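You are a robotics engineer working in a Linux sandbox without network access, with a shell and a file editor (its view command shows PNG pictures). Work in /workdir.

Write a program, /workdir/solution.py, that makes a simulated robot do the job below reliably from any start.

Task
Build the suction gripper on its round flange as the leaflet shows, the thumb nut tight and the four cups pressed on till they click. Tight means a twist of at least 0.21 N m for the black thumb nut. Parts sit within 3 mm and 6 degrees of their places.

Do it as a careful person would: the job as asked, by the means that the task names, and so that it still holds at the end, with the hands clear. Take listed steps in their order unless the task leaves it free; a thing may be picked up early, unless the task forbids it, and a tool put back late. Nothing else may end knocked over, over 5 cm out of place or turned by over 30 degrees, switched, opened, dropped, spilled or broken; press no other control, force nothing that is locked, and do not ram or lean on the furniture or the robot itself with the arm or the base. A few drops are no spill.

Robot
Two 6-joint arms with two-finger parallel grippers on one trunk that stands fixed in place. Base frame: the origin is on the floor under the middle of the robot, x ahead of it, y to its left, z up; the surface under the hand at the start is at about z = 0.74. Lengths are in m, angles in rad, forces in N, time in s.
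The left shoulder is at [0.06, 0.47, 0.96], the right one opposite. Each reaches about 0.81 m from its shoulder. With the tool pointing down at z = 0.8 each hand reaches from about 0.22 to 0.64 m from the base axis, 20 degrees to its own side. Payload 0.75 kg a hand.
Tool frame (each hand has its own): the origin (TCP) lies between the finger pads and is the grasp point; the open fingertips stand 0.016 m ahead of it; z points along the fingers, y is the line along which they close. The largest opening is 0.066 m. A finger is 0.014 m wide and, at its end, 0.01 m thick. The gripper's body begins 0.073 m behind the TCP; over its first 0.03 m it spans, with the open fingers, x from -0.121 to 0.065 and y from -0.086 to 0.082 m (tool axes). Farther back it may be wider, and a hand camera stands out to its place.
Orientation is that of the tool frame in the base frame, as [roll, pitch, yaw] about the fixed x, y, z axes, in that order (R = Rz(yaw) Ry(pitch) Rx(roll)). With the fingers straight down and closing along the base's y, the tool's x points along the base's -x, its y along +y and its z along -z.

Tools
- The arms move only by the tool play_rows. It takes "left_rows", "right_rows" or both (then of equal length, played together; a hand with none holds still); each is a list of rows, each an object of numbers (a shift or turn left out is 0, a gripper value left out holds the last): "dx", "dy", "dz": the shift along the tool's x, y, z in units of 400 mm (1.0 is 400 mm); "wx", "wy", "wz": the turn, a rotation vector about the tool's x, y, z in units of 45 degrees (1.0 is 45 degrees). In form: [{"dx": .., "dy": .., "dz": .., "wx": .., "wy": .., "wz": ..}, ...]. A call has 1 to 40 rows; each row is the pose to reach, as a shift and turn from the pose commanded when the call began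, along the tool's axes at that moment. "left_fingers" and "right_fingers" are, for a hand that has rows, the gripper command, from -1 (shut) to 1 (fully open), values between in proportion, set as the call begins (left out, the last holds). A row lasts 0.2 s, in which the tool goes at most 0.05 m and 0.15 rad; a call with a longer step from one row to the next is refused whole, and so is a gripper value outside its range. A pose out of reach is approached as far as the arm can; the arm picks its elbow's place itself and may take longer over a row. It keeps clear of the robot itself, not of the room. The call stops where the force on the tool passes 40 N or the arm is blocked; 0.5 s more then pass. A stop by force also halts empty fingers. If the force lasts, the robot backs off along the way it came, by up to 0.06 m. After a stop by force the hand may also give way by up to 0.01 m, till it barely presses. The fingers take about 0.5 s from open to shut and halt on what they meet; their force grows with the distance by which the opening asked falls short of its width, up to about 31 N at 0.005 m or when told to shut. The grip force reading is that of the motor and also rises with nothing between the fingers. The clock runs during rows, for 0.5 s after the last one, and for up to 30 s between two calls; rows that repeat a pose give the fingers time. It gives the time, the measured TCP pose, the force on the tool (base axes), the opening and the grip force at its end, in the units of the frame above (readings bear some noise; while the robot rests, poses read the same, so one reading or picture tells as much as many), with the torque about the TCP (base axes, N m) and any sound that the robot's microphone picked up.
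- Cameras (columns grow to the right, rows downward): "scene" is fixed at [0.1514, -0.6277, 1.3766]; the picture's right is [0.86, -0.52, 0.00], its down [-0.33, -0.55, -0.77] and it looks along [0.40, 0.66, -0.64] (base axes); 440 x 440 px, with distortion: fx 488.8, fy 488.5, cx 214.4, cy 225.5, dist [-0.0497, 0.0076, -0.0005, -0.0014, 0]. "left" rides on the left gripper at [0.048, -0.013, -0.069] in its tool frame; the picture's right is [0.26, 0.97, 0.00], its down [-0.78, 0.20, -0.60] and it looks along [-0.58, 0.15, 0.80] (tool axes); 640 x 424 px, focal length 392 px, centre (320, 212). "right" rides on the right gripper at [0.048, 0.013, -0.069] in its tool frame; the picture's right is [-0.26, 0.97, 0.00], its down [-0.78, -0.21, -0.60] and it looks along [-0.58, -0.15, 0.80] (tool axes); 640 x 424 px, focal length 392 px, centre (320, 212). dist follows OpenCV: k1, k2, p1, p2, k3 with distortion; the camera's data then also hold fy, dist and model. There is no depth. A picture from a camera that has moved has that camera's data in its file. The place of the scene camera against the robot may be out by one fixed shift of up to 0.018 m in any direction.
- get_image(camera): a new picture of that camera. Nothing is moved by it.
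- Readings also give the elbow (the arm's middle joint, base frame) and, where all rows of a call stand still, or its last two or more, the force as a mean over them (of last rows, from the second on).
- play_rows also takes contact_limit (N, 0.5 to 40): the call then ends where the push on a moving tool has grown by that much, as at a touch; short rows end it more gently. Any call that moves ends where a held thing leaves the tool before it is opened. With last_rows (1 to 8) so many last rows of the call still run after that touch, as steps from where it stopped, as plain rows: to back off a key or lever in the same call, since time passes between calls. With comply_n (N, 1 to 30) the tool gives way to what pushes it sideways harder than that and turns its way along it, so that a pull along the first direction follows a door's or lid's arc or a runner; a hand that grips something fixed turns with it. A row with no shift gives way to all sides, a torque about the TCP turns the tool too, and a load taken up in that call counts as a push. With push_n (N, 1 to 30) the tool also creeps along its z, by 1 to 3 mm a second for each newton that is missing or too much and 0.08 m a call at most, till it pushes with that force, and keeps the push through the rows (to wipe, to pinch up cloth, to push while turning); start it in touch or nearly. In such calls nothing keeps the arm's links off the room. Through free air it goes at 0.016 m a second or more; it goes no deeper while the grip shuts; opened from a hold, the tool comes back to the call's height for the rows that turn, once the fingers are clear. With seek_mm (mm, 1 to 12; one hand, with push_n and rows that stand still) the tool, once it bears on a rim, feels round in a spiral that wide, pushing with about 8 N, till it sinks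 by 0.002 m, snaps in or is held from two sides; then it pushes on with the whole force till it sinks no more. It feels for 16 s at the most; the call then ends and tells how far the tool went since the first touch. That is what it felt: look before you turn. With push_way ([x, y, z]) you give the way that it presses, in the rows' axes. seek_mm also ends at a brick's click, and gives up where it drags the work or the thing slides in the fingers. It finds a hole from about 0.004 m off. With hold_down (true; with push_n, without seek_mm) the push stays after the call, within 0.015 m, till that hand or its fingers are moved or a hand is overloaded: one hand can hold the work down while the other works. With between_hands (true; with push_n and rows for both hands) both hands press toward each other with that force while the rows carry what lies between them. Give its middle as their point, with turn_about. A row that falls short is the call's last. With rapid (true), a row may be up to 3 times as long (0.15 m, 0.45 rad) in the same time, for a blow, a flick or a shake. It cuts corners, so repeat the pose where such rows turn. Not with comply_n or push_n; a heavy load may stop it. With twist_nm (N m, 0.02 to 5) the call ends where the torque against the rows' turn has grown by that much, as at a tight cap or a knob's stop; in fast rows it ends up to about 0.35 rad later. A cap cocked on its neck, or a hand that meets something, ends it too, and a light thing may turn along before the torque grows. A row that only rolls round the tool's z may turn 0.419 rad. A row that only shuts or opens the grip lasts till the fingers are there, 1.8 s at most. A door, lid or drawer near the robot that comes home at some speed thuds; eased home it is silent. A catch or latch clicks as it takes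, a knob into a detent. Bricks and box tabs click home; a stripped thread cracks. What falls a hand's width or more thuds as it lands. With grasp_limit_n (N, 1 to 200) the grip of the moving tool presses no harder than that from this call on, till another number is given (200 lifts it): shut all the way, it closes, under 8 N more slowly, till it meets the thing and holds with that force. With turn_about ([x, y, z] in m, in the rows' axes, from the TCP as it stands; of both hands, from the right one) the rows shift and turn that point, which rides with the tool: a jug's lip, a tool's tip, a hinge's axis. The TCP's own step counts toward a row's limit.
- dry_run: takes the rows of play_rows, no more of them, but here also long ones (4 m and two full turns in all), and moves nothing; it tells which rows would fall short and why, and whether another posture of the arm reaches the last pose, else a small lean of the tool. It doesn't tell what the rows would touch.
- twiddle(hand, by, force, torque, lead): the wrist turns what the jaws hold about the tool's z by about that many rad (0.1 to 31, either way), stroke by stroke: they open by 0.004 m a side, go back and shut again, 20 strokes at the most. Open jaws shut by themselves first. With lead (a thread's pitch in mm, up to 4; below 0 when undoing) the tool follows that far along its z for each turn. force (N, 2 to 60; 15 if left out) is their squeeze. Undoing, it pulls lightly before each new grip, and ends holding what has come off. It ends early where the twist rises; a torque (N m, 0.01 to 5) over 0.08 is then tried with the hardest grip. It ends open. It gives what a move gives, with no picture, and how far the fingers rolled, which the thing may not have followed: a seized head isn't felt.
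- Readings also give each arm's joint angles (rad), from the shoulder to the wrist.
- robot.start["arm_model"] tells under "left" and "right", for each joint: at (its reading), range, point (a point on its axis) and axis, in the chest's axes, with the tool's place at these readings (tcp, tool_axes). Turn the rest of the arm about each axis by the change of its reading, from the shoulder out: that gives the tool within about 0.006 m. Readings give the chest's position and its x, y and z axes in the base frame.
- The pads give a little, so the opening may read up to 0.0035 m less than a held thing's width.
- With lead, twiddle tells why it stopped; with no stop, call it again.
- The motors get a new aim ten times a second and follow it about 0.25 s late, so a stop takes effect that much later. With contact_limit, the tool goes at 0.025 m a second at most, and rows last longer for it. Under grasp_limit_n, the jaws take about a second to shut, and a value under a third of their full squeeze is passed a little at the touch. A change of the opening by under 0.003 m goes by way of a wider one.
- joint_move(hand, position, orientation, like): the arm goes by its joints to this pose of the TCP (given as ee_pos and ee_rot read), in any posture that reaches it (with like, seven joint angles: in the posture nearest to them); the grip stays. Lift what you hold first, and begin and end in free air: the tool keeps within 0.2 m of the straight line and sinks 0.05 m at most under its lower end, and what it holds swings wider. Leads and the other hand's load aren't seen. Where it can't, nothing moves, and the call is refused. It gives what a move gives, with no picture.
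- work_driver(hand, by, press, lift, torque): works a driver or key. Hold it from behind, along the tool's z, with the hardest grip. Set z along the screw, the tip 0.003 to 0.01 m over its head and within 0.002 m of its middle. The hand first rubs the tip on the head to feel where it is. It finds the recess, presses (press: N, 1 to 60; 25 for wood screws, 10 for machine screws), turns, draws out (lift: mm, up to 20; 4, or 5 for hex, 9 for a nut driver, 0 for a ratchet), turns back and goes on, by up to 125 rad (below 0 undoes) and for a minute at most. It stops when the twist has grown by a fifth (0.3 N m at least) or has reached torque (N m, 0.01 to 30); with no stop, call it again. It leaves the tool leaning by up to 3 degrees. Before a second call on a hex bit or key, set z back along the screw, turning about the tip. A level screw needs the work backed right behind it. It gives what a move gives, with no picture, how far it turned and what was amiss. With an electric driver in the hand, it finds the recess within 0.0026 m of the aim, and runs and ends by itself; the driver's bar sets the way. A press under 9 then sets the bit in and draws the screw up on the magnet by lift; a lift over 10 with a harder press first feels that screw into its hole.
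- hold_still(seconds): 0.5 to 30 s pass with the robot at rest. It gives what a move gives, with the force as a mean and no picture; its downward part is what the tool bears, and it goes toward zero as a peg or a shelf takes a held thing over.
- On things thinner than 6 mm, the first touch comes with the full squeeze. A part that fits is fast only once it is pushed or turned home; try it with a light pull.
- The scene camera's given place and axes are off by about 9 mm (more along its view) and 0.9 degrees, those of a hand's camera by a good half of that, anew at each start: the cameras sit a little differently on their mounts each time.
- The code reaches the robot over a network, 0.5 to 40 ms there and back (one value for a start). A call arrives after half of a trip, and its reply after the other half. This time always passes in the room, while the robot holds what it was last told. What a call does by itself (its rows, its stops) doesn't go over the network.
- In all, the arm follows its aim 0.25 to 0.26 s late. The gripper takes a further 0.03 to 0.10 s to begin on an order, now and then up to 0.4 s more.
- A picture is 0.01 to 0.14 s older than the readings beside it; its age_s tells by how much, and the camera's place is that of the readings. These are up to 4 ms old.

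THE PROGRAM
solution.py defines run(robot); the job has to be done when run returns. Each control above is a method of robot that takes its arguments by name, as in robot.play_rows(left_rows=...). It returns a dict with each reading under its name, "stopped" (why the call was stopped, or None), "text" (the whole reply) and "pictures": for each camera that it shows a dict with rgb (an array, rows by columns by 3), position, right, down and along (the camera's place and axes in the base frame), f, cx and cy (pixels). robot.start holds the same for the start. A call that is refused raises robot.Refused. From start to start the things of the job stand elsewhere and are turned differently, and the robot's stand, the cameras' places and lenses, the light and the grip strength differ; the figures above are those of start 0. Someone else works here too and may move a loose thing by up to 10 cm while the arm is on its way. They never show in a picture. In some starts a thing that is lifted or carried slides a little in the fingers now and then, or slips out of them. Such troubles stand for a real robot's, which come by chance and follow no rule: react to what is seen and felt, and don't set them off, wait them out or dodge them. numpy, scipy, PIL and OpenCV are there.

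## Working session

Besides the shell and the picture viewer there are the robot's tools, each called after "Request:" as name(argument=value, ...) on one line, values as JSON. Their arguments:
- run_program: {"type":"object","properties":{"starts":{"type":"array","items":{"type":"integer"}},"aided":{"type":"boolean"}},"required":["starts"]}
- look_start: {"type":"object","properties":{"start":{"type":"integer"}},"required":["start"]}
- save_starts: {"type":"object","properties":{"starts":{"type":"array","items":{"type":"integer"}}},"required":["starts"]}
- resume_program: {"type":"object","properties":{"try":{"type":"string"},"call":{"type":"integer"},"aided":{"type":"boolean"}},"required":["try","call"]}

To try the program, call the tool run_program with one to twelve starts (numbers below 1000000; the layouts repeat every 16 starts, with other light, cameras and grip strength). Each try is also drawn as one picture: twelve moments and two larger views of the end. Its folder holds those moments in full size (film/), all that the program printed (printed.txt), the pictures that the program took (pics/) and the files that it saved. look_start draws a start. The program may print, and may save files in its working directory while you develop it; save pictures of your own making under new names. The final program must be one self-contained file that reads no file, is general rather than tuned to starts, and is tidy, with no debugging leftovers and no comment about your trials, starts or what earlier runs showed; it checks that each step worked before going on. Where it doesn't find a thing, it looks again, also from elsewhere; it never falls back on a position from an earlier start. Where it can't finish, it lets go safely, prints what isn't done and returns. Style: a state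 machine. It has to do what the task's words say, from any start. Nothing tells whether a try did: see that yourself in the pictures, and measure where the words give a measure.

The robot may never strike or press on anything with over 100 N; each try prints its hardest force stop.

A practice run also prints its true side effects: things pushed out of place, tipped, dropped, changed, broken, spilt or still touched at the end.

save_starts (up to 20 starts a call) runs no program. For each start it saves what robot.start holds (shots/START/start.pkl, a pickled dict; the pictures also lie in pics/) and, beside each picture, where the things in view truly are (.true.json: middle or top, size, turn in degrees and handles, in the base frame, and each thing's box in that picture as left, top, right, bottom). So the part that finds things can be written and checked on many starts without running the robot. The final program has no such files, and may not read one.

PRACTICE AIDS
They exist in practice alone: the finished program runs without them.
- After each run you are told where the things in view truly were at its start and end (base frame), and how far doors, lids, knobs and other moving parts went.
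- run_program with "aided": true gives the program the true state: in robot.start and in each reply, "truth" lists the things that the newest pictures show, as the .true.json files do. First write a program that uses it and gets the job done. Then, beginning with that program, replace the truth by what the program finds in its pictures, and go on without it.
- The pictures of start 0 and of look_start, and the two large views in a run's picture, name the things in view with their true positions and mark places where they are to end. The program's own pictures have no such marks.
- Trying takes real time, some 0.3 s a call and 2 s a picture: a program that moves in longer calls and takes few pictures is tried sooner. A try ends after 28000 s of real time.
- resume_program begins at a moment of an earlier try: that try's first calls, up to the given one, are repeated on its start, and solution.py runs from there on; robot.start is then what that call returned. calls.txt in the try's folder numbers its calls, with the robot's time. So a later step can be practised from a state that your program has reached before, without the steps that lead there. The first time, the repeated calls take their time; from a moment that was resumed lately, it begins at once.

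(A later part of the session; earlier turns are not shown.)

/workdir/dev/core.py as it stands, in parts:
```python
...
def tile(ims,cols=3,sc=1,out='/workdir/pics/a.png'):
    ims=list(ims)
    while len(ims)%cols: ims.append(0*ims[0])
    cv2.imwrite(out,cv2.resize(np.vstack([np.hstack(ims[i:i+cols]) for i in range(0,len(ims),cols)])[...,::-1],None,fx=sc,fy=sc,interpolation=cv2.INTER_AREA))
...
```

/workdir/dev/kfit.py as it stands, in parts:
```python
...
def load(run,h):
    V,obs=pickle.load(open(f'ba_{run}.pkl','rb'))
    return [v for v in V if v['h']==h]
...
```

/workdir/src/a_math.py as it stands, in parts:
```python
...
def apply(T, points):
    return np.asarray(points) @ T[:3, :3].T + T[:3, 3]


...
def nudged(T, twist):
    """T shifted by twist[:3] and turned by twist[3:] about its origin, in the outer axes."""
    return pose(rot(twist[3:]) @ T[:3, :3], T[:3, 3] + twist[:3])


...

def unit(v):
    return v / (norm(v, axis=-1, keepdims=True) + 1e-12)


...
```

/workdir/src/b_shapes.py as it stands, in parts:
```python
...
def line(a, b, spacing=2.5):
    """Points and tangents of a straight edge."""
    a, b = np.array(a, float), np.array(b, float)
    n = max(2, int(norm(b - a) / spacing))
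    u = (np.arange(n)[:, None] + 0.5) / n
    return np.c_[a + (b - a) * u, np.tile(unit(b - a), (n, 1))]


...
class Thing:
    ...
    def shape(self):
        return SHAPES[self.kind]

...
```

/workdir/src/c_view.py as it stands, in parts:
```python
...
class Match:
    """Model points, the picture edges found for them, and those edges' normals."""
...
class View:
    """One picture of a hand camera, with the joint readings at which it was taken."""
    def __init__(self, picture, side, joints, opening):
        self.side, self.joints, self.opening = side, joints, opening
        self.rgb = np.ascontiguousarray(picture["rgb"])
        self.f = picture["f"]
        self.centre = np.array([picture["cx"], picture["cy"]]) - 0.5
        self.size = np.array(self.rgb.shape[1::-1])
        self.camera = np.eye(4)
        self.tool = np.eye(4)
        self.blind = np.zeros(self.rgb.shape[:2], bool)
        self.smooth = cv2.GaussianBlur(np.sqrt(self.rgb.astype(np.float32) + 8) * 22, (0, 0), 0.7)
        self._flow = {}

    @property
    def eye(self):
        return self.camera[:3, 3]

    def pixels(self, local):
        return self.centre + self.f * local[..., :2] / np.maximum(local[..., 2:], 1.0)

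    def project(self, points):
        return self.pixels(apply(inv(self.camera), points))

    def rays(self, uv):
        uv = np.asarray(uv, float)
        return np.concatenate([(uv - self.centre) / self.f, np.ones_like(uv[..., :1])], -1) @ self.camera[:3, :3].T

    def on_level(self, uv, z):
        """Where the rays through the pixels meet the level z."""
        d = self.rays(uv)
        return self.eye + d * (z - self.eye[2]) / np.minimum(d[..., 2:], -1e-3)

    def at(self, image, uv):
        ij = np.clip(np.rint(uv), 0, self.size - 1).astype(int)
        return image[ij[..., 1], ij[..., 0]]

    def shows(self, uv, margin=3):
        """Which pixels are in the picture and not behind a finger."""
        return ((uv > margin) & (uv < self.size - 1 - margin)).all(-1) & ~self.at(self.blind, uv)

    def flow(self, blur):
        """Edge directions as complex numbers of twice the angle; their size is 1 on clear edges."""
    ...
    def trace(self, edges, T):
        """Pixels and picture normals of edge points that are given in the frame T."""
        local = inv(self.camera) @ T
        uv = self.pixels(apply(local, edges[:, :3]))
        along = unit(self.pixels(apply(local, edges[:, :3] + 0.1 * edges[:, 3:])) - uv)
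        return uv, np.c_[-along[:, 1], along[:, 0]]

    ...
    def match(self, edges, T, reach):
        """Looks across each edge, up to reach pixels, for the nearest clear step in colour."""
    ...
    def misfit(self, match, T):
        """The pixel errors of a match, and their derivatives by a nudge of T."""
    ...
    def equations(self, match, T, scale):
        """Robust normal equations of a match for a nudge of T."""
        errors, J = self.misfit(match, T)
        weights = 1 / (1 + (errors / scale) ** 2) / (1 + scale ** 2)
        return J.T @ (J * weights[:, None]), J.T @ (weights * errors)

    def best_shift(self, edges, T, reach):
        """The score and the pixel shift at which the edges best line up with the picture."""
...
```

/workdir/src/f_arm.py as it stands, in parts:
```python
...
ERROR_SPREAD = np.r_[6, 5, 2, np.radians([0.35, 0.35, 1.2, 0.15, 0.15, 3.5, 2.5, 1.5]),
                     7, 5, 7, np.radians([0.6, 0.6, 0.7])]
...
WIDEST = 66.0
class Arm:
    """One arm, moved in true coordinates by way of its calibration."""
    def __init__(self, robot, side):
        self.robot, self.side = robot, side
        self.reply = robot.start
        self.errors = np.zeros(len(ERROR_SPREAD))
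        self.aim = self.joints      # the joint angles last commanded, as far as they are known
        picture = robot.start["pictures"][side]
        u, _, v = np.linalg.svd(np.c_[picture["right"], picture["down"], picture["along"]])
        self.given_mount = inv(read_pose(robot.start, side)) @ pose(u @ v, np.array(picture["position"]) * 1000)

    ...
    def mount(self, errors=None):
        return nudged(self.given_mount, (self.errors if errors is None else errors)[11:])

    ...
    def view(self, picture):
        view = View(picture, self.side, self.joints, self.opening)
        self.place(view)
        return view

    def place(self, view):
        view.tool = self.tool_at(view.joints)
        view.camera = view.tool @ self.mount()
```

View /workdir/pics/a.png

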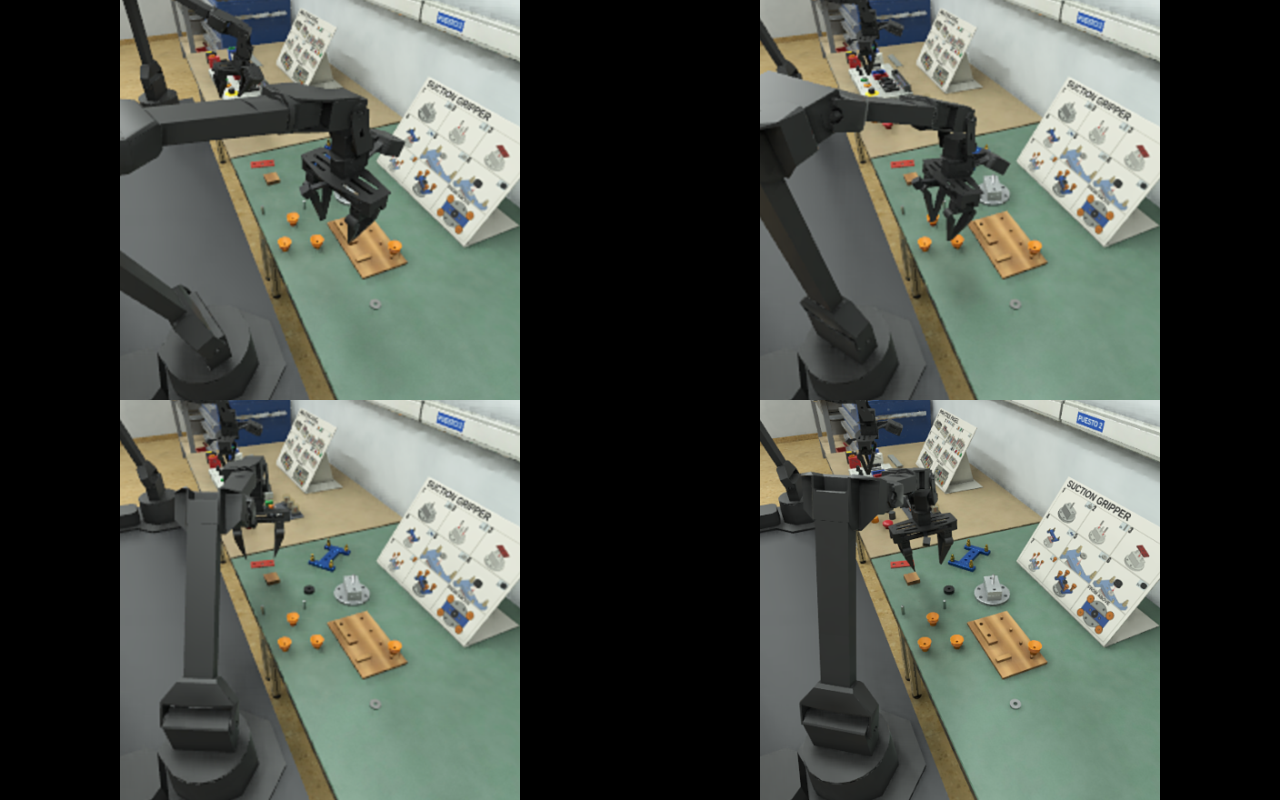

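```bash
cd /workdir/dev; export OMP_NUM_THREADS=1 OPENBLAS_NUM_THREADS=1; cat >> core.py <<'E'

RUNS={1:'007_start1',**{k:f'008_start{k}' for k in(16,19,21,22,23,26,27,28,29,30,31)}}
class Fake:
    def __init__(s,start): s.start=start
def survey_data(st):
    out,start=pickle.load(open(f'/workdir/runs/{RUNS[st]}/views.pkl','rb')); return out,start
def truth_of(st):
    d={}
    for f in glob.glob(f'/workdir/shots/{st%16}/pics/*.true.json'):
        import json; j=json.load(open(f))
        for t in (j if isinstance(j,list) else j['things']): d[t['name'],tuple(np.round(t['centre'],2))]=t
    return list(d.values())
E
cat > c1.py <<'E'
from core import *
ims=[]
for st in RUNS:
    out,start=survey_data(st)
    for side in('left','right'):
        P=np.array([o[0]['rgb'][::8,::8] for o in out if o[1]==side]).astype(float)
        m=(P[...,1]>P[...,0]*1.1)&(P[...,1]>P[...,2]*1.02)&(P[...,1]>60)
        med=np.array([np.median(p[k],0) for p,k in zip(P,m)])
        print(st,side[0],med.mean(0).round(),med[:,1].min(),med[:,1].max(),'R/G %.2f B/G %.2f'%(np.median(med[:,0]/med[:,1]),np.median(med[:,2]/med[:,1])),'sd %.3f'%(med[:,0]/med[:,1]).std(),'finger',np.percentile(P[:,-6:,-8:].max(-1),[50,99]), end=' | ' if side=='left' else '\n')
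    ims.append(out[4 if st%2 else 12][0]['rgb'])
tile(ims,4,.7)
print(truth_of(3)[:2])
E
python3 c1.py
```

```text
1 l [102. 123. 103.] 109.0 136.0 R/G 0.83 B/G 0.84 sd 0.006 finger [ 30.   156.69] | 1 r [101. 125. 104.] 110.0 145.0 R/G 0.80 B/G 0.83 sd 0.015 finger [ 37.   212.38]
16 l [104. 128. 104.] 114.0 143.0 R/G 0.80 B/G 0.81 sd 0.008 finger [134.   229.69] | 16 r [102. 124. 100.] 111.0 134.0 R/G 0.82 B/G 0.81 sd 0.011 finger [112.5  205.76]
19 l [118. 141. 115.] 130.0 155.0 R/G 0.83 B/G 0.82 sd 0.010 finger [ 52.5  192.69] | 19 r [114. 138. 113.] 127.0 150.0 R/G 0.83 B/G 0.81 sd 0.007 finger [29. 47.]
21 l [132. 164. 141.] 145.0 186.0 R/G 0.80 B/G 0.85 sd 0.014 finger [145.5 255. ] | 21 r [117. 147. 124.] 137.0 157.0 R/G 0.79 B/G 0.84 sd 0.013 finger [ 30. 218.]
22 l [109. 136. 113.] 127.0 151.0 R/G 0.80 B/G 0.83 sd 0.006 finger [129. 175.] | 22 r [115. 140. 111.] 128.0 150.0 R/G 0.82 B/G 0.79 sd 0.011 finger [ 39. 228.]
23 l [116. 152. 134.] 141.0 173.0 R/G 0.77 B/G 0.88 sd 0.007 finger [171.   254.69] | 23 r [111. 139. 122.] 123.0 146.0 R/G 0.79 B/G 0.87 sd 0.015 finger [ 81. 232.]
26 l [122. 152. 130.] 130.0 168.0 R/G 0.80 B/G 0.86 sd 0.009 finger [151. 205.] | 26 r [139. 176. 150.] 162.0 192.0 R/G 0.78 B/G 0.85 sd 0.013 finger [ 48. 251.]
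27 l [114. 136. 112.] 122.0 147.0 R/G 0.84 B/G 0.83 sd 0.007 finger [119.   219.07] | 27 r [110. 132. 109.] 120.0 151.0 R/G 0.83 B/G 0.83 sd 0.012 finger [110. 217.]
28 l [72. 91. 82.] 84.0 98.0 R/G 0.79 B/G 0.90 sd 0.010 finger [ 52. 143.] | 28 r [114. 142. 127.] 131.0 153.0 R/G 0.80 B/G 0.89 sd 0.013 finger [ 46. 255.]
29 l [115. 143. 123.] 135.0 154.0 R/G 0.81 B/G 0.86 sd 0.003 finger [ 39. 186.] | 29 r [133. 163. 142.] 149.0 171.0 R/G 0.82 B/G 0.87 sd 0.008 finger [ 59.   252.76]
30 l [114. 140. 121.] 128.0 162.0 R/G 0.82 B/G 0.86 sd 0.005 finger [ 89.   191.69] | 30 r [123. 147. 127.] 138.0 158.0 R/G 0.83 B/G 0.86 sd 0.010 finger [ 45.   159.04]
31 l [ 85. 107.  94.] 96.0 115.0 R/G 0.80 B/G 0.88 sd 0.005 finger [101.5 153. ] | 31 r [ 93. 130. 119.] 117.0 142.0 R/G 0.71 B/G 0.92 sd 0.012 finger [ 35. 182.]
[{'name': 'gripper flange', 'centre': [0.404, 0.001, 0.777], 'size': [0.104, 0.104, 0.074], 'yaw': -177.0, 'tilt': 0, 'foot_top_z': [0.74, 0.814], 'box': [87, 0, 218, 88]}, {'name': 'dowel pin', 'centre': [0.382, -0.104, 0.755], 'size': [0.008, 0.008, 0.03], 'yaw': -137.0, 'tilt': 0, 'foot_top_z': [0.74, 0.77]}]
```

View /workdir/pics/a.png

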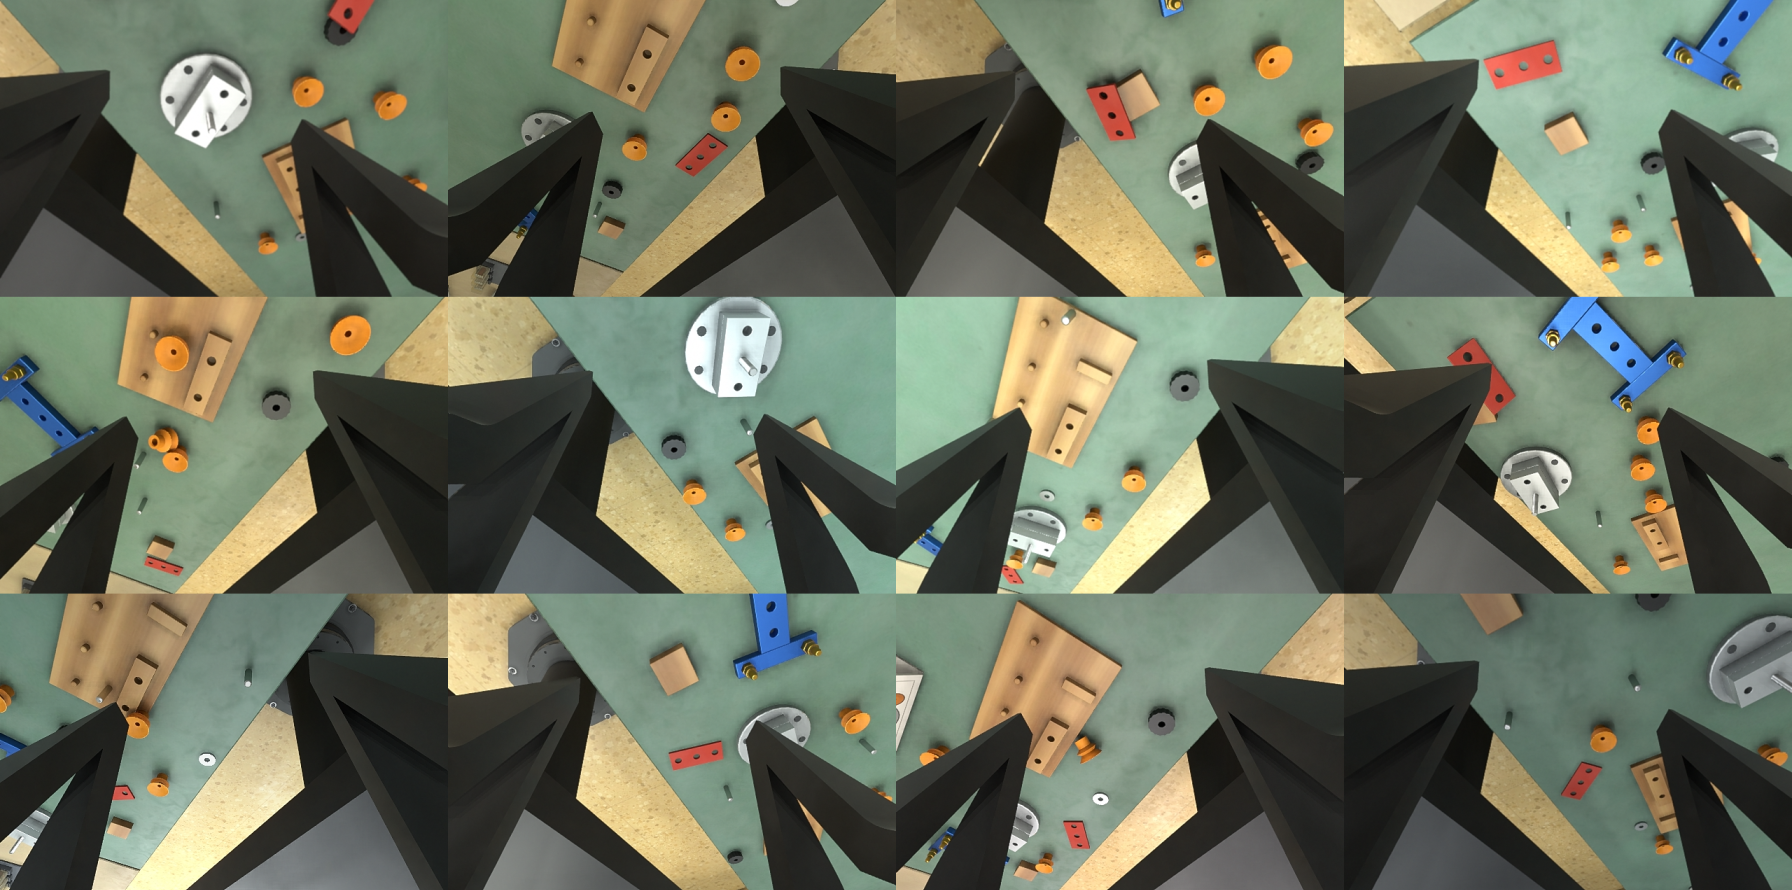

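```bash
cd /workdir/dev; export OMP_NUM_THREADS=1 OPENBLAS_NUM_THREADS=1; cat > m1.py <<'E'
from core import *
FINGER_EDGES = np.vstack([line((-2.3, 0.15, 14.2), (-18.29, 4.6, -30), 1.5), line((0, 0, 16.24), (7, 0, 16.24), 0.6), line((8.87, 3.33, 13), (14.25, 15.25, -14), 1.2)])
def both(points,opening):
    p=points.copy(); p[:,1]+=opening/2; return p,p*np.array([1,-1,1,1,-1,1])[:p.shape[1]]
FINGER=np.array([(-1.64,0,16.24),(8.3,0,16.24),(8.27,2,16.24),(-1.64,2,16.24),(-23.7,6.1,-45),(8.3,6.1,-45),(14.25,15.25,-14),(20.4,29,-45),(-23.7,29,-45)])
ims=[]
for st in RUNS:
    out,start=survey_data(st)
    for side in('left','right'):
        a=Arm(Fake(start),side); O=[o for o in out if o[1]==side]
        pic=dict(O[0][0]); pic['rgb']=np.mean([o[0]['rgb'] for o in O[:-1]],0).astype(np.uint8)
        v=View(pic,side,O[0][2],np.mean([o[3] for o in O[:-1]])); v.camera=a.given_mount
        E=both(FINGER_EDGES,v.opening); I=np.eye(4); M=[]
        for e in E:
            sc,sh=v.best_shift(e,I,60); uv,n=v.trace(e,I); M.append(Match(e[:,:3],uv+sh,n,len(e)))
        P=np.diag(1/ERROR_SPREAD[11:]**2); x=np.zeros(6); m=Match(*[np.vstack([getattr(q,k) for q in M]) for k in('points','found','normals')],1)
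        for reach in(None,None,12,8,5,3,2,2):
            if reach: m=v.match(np.vstack(E),I,reach)
            H,b=v.equations(m,I,(reach or 60)/4); A=-np.eye(6); A[:3,3:]=-np.cross(np.eye(3),v.eye)
            x=x-np.linalg.solve(A.T@H@A*4+P,A.T@b*4+P@x); v.camera=nudged(a.given_mount,x)
        e,_=v.misfit(m,I); v2=View(O[-1][0],side,O[-1][2],O[-1][3]); v2.camera=v.camera; m2=v2.match(np.vstack(both(FINGER_EDGES,v2.opening)),I,3); e2,_=v2.misfit(m2,I)
        C=np.linalg.inv(A.T@H@A*4+P); Ai=A@C@A.T
        print(st,side[0],x[:3].round(1),np.degrees(x[3:]).round(2),len(e),m.tried,np.median(abs(e)).round(2),'half',np.median(abs(e2)).round(2),np.sqrt(np.diag(Ai))[:3].round(2),np.degrees(np.sqrt(np.diag(Ai))[3:]).round(2),round(v.opening,2),np.std([o[3] for o in O[:-1]]).round(2))
        if st in(1,21,28):
          for w in(v,v2):
            im=np.clip(w.rgb*1.7,0,255).astype(np.uint8)
            for p in both(FINGER,w.opening): cv2.polylines(im,[cv2.convexHull(np.rint(w.project(p)).astype(np.int32))],True,(255,0,255))
            ims.append(im)
tile(ims,4,.6)
E
python3 m1.py
```

```text
1 l [0.2 6.  1.2] [ 0.09  0.5  -0.43] 131 131 0.05 half 0.32 [0.02 0.03 0.05] [0.07 0.09 0.06] 66.2 0.0
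1 r [0.3 0.2 6.9] [ 0.02 -0.31 -0.43] 131 131 0.07 half 0.64 [0.03 0.03 0.06] [0.07 0.08 0.06] 65.8 0.0
16 l [ 4.3 -0.5 -5.6] [ 0.27 -0.06 -0.59] 134 134 0.07 half 0.18 [0.03 0.03 0.07] [0.08 0.1  0.06] 65.9 0.0
16 r [-0.  -4.7 -2.5] [ 0.63  0.15 -0.34] 134 134 0.06 half 0.25 [0.02 0.03 0.06] [0.07 0.09 0.05] 65.9 0.0
19 l [0.3 2.3 2.3] [-0.61  0.   -0.22] 134 134 0.06 half 0.32 [0.02 0.03 0.06] [0.07 0.08 0.05] 66.2 0.0
19 r [ 0.9  6.5 -7.1] [-0.48  0.3   0.1 ] 134 134 0.06 half 0.39 [0.03 0.02 0.07] [0.08 0.09 0.06] 65.9 0.0
21 l [-3.6 -2.3  1.3] [-0.44 -0.59 -0.44] 134 134 0.06 half 0.14 [0.02 0.02 0.06] [0.07 0.08 0.05] 66.1 0.0
21 r [-3.5  2.2 -8.9] [0.42 0.6  0.06] 134 134 0.07 half 0.1 [0.03 0.02 0.07] [0.07 0.09 0.05] 66.0 0.0
22 l [-2.8  0.2  2.9] [-0.17  0.12 -0.59] 134 134 0.1 half 0.13 [0.02 0.02 0.06] [0.07 0.08 0.05] 66.0 0.0
22 r [-0.   2.1  0.4] [ 0.44 -0.05  0.03] 134 134 0.05 half 0.38 [0.03 0.03 0.06] [0.07 0.09 0.05] 65.5 0.0
23 l [ 2.6 -3.  -7.8] [-0.14  0.47 -0.18] 134 134 0.06 half 0.31 [0.03 0.03 0.07] [0.08 0.1  0.06] 66.2 0.0
23 r [-4.9 -1.7  6.6] [-0.16  0.21 -0.12] 131 131 0.06 half 0.15 [0.02 0.02 0.05] [0.06 0.08 0.05] 66.1 0.0
26 l [ 1.5  2.5 -3.4] [-0.62 -0.48  0.18] 134 134 0.07 half 0.15 [0.03 0.03 0.06] [0.07 0.09 0.06] 66.0 0.0
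26 r [-2.6  0.4 -2.2] [-0.31  0.02 -0.07] 134 134 0.05 half 0.12 [0.02 0.02 0.06] [0.07 0.08 0.05] 66.0 0.0
27 l [-0.3 -4.4 -5.9] [-0.39  0.26 -0.09] 134 134 0.07 half 0.52 [0.03 0.02 0.07] [0.07 0.09 0.05] 66.1 0.0
27 r [-4.2 -2.6 -2.3] [-0.12  0.09  0.45] 134 134 0.07 half 0.39 [0.02 0.02 0.06] [0.07 0.08 0.05] 66.2 0.0
28 l [-1.6 -4.7  0.1] [-0.19 -0.4  -0.26] 134 134 0.06 half 0.11 [0.03 0.02 0.06] [0.07 0.08 0.05] 65.8 0.0
28 r [-4.5  2.6 -0.1] [-0.05 -0.48  0.29] 134 134 0.1 half 0.08 [0.02 0.02 0.06] [0.07 0.08 0.05] 66.1 0.0
29 l [ 5.8 -1.7 -3.1] [-0.69  0.33 -0.54] 134 134 0.04 half 0.36 [0.03 0.03 0.07] [0.08 0.1  0.07] 66.1 0.0
29 r [2.5 2.4 3.5] [0.22 0.1  0.19] 133 133 0.04 half 0.66 [0.03 0.03 0.06] [0.07 0.09 0.06] 66.2 0.0
30 l [-0.9  4.3  1. ] [-0.45  0.01 -0.56] 132 132 0.05 half 0.49 [0.02 0.03 0.06] [0.07 0.09 0.05] 65.8 0.0
30 r [ 1.7  2.7 -1.8] [ 0.14 -0.13 -0.11] 134 134 0.06 half 0.13 [0.03 0.03 0.06] [0.07 0.09 0.06] 66.2 0.0
31 l [-3.1 -2.   1. ] [-0.3   0.52 -0.32] 134 134 0.05 half 0.19 [0.02 0.02 0.06] [0.07 0.08 0.05] 65.8 0.0
31 r [-1.2  1.8 -0.1] [ 0.16  0.34 -0.49] 134 134 0.05 half 0.1 [0.02 0.02 0.06] [0.07 0.08 0.05] 66.2 0.0
```

View /workdir/pics/a.png

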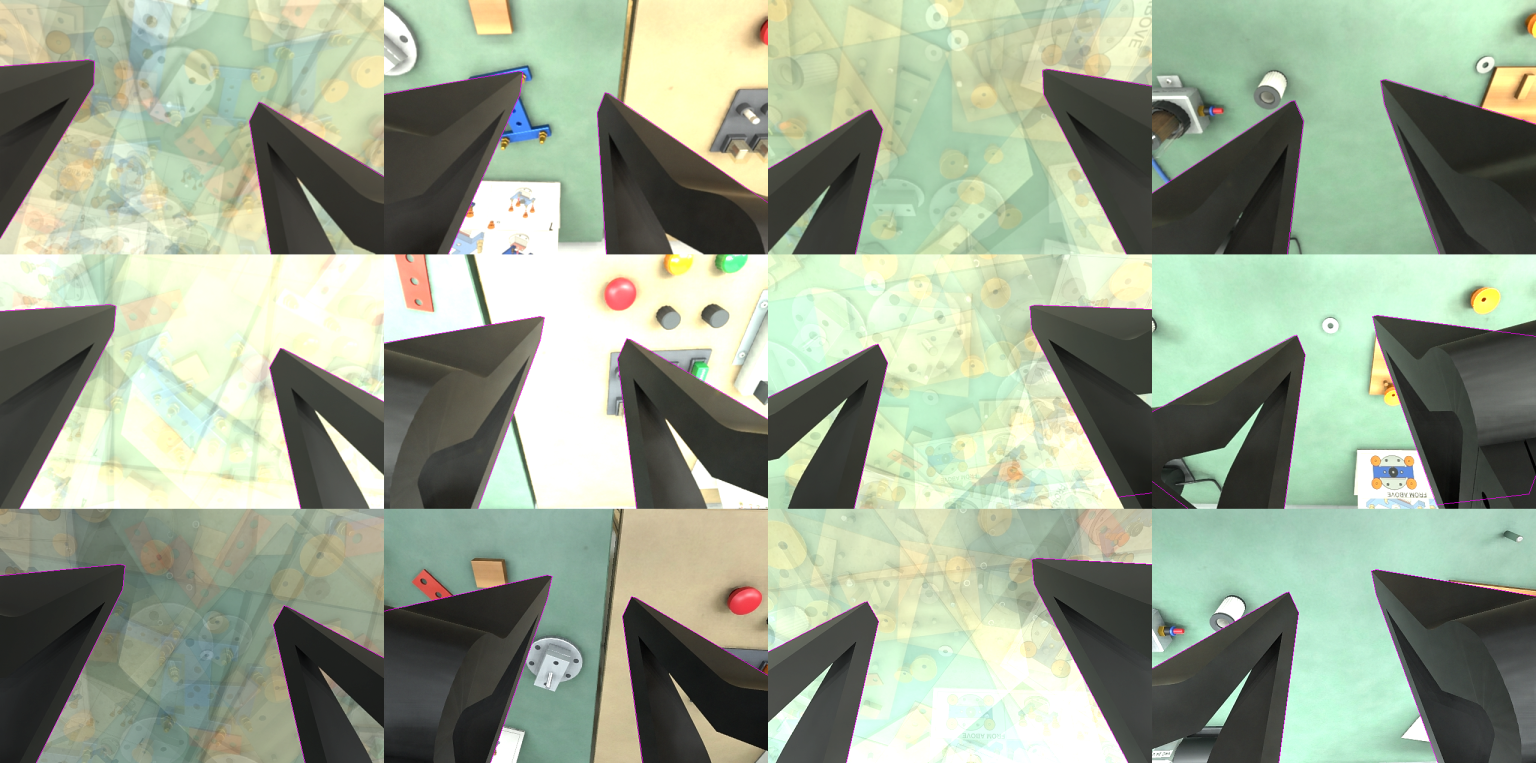

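```bash
cd /workdir; export OMP_NUM_THREADS=1 OPENBLAS_NUM_THREADS=1; cat >> src/b_shapes.py <<'E'


# One finger in the tool frame, with y counted from its pad: its corners and its sharpest edges.
TIP = np.array([3.3, 0.0, 16.2])    # the middle between the fingertips
FINGER = np.array([(-1.6, 0, 16.2), (8.3, 0, 16.2), (8.3, 2, 16.2), (-1.6, 2, 16.2), (14.3, 15.3, -14),
                   (-28.4, 7.4, -58), (8.3, 7.4, -58), (23, 34.7, -58), (-28.4, 34.7, -58)])
FINGER_EDGES = np.vstack([line((-2.3, 0.15, 14.2), (-18.29, 4.6, -30), 1.5), line((0, 0, 16.24), (7, 0, 16.24), 0.6),
                          line((8.87, 3.33, 13), (14.25, 15.25, -14), 1.2)])


def both_fingers(points, opening):
    """Points of one finger (with or without tangents), placed on either finger."""
    placed = points.copy()
    placed[:, 1] += opening / 2
    return placed, placed * np.array([1, -1, 1, 1, -1, 1])[:points.shape[1]]
E
python3 - <<'E'
s=open('src/c_view.py').read()
s=s.replace('''        self.blind = np.zeros(self.rgb.shape[:2], bool)
        self.smooth = cv2.GaussianBlur(np.sqrt(self.rgb.astype(np.float32) + 8) * 22, (0, 0), 0.7)
        self._flow = {}
''','''        self.blind = np.zeros(self.rgb.shape[:2], bool)
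        self.white = np.ones(3)     # what the camera reads for a grey as light as the mat
        self.smooth = cv2.GaussianBlur(np.sqrt(self.rgb.astype(np.float32) + 8) * 22, (0, 0), 0.7)
        self._flow, self._colours = {}, {}

    def cover_fingers(self):
        cover = np.zeros(self.blind.shape, np.uint8)
        for corners in both_fingers(FINGER, self.opening):
            hull = cv2.convexHull(np.rint(self.project(apply(self.tool, corners))).astype(np.int32))
            cv2.fillConvexPoly(cover, hull, 1)
        self.blind = cv2.dilate(cover, np.ones((7, 7), np.uint8)) > 0

    def mat_white(self):
        """The white balance that the green mat gives, if enough of it is in view."""
        r, g, b = np.moveaxis(self.rgb[::6, ::6].astype(float), 2, 0)
        mat = (g > 1.1 * r) & (g > 1.02 * b) & (g > 50)
        return np.median(np.c_[r[mat], g[mat], b[mat]], 0) / (0.81, 1, 0.85) if mat.mean() > 0.08 else None

    def coloured(self, name):
        if not self._colours:
            r, g, b = np.moveaxis(cv2.GaussianBlur(self.rgb, (0, 0), 1.0) / self.white.astype(np.float32), 2, 0)
            grey = (np.abs(r - g) < 0.1 * g + 0.02) & (np.abs(b - g) < 0.13 * g + 0.02)
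            self._colours = {
                "mat": (g > 1.11 * r) & (g > 1.05 * b),
                "orange": (r > 1.28 * g) & (b < 0.47 * g) & (r > 0.4),
                "red": (r > 1.75 * g) & (b > 0.6 * g) & (r > 0.35),
                "blue": (b > 1.3 * g) & (b > 1.7 * r) & (b > 0.25),
                "wood": (r > 1.1 * g) & (r < 1.7 * g) & (b > 0.47 * g) & (b < 0.85 * g),
                "black": grey & (g < 0.72),
                "metal": grey & (g > 0.5)}
        return self._colours[name] & ~self.blind
''')
open('src/c_view.py','w').write(s)
s=open('src/f_arm.py').read()
s=s.replace('''        self.place(view)
        return view
''','''        white = view.mat_white()
        view.white = self.white = self.white if white is None else white
        self.place(view)
        return view
''').replace('''        view.camera = view.tool @ self.mount()
''','''        view.camera = view.tool @ self.mount()
        view.cover_fingers()

    def find_mount(self, views):
        """Places the camera on the hand by the fully open fingers, which alone stay sharp in the mean picture."""
        mean = np.mean([view.rgb for view in views], 0).astype(np.uint8)
        view = View(dict(self.robot.start["pictures"][self.side], rgb=mean), self.side, self.joints, WIDEST)
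        view.camera, tool = self.given_mount, np.eye(4)
        fingers = both_fingers(FINGER_EDGES, WIDEST)
        edges = np.vstack(fingers)
        uv, normals = view.trace(edges, tool)
        shifts = np.repeat([view.best_shift(finger, tool, 60)[1] for finger in fingers], len(FINGER_EDGES), 0)
        match = Match(edges[:, :3], uv + shifts, normals, len(edges))
        prior = np.diag(ERROR_SPREAD[11:] ** -2)
        for reach in (60, 60, 12, 8, 5, 3, 2, 2):
            if reach < 60:
                match = view.match(edges, tool, reach)
            H, b = view.equations(match, tool, reach / 4)
            A = -carry(view.eye, np.zeros(3))
            self.errors[11:] -= np.linalg.solve(A.T @ H @ A + prior, A.T @ b + prior @ self.errors[11:])
            view.camera = self.mount()
        self.expected = self.errors.copy()
        self.certainty[11:, 11:] += A.T @ H @ A
''').replace('''        self.aim = self.joints      #''','''        self.expected = self.errors.copy()              # what is known of them before any part is seen
        self.certainty = np.diag(ERROR_SPREAD ** -2)
        self.white = np.full(3, 130.0)
        self.aim = self.joints      #''')
open('src/f_arm.py','w').write(s)
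s=open('src/a_math.py').read()
s=s.replace('''def unit(v):''','''def carry(a, b):
    """The matrix that turns a small twist about the point a into the same one about b."""
    A = np.eye(6)
    A[:3, 3:] = -np.cross(np.eye(3), b - a)
    return A


def unit(v):''')
open('src/a_math.py','w').write(s)
E
cd dev; python3 - <<'E'
from core import *
w=np.array([.01,.02,-.03]); a=np.array([1,2,3.]); b=np.array([5,-1,2.]); print(carry(a,b)@np.r_[0,0,0,w], np.cross(w,b-a))
E
cat >> core.py <<'E'
def load_survey(st):
    out,start=survey_data(st); arms={h:Arm(Fake(start),h) for h in('left','right')}; V=[]
    for h,a in arms.items():
        W=[]
        for p,side,q,o in out:
            if side==h and o>60:
                v=View(p,h,q,o); w=v.mat_white(); v.white=a.white=a.white if w is None else w; W.append(v)
        a.find_mount(W)
        for v in W: a.place(v)
        V+=W
    return arms,V
E
cat > c2.py <<'E'
from core import *
ims=[]
for st,k in((1,3),(22,11),(26,11),(26,6),(28,3),(31,14),(21,5),(23,6)):
    arms,V=load_survey(st); v=V[k]; im=np.zeros_like(v.rgb)+np.uint8([120,0,120])
    for n,c in dict(mat=(0,100,0),wood=(150,110,70),orange=(255,150,0),red=(255,0,0),blue=(0,0,255),metal=(255,255,255),black=(0,0,0)).items(): im[v.coloured(n)]=c
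    im[v.coloured('black')&v.coloured('metal')]=128; im[v.blind]=(40,40,60)
    ims+=[v.rgb,im]
tile(ims,4,.65)
E
python3 c2.py
```

```text
[-0.11 -0.11 -0.11  0.01  0.02 -0.03] [-0.11 -0.11 -0.11]
```

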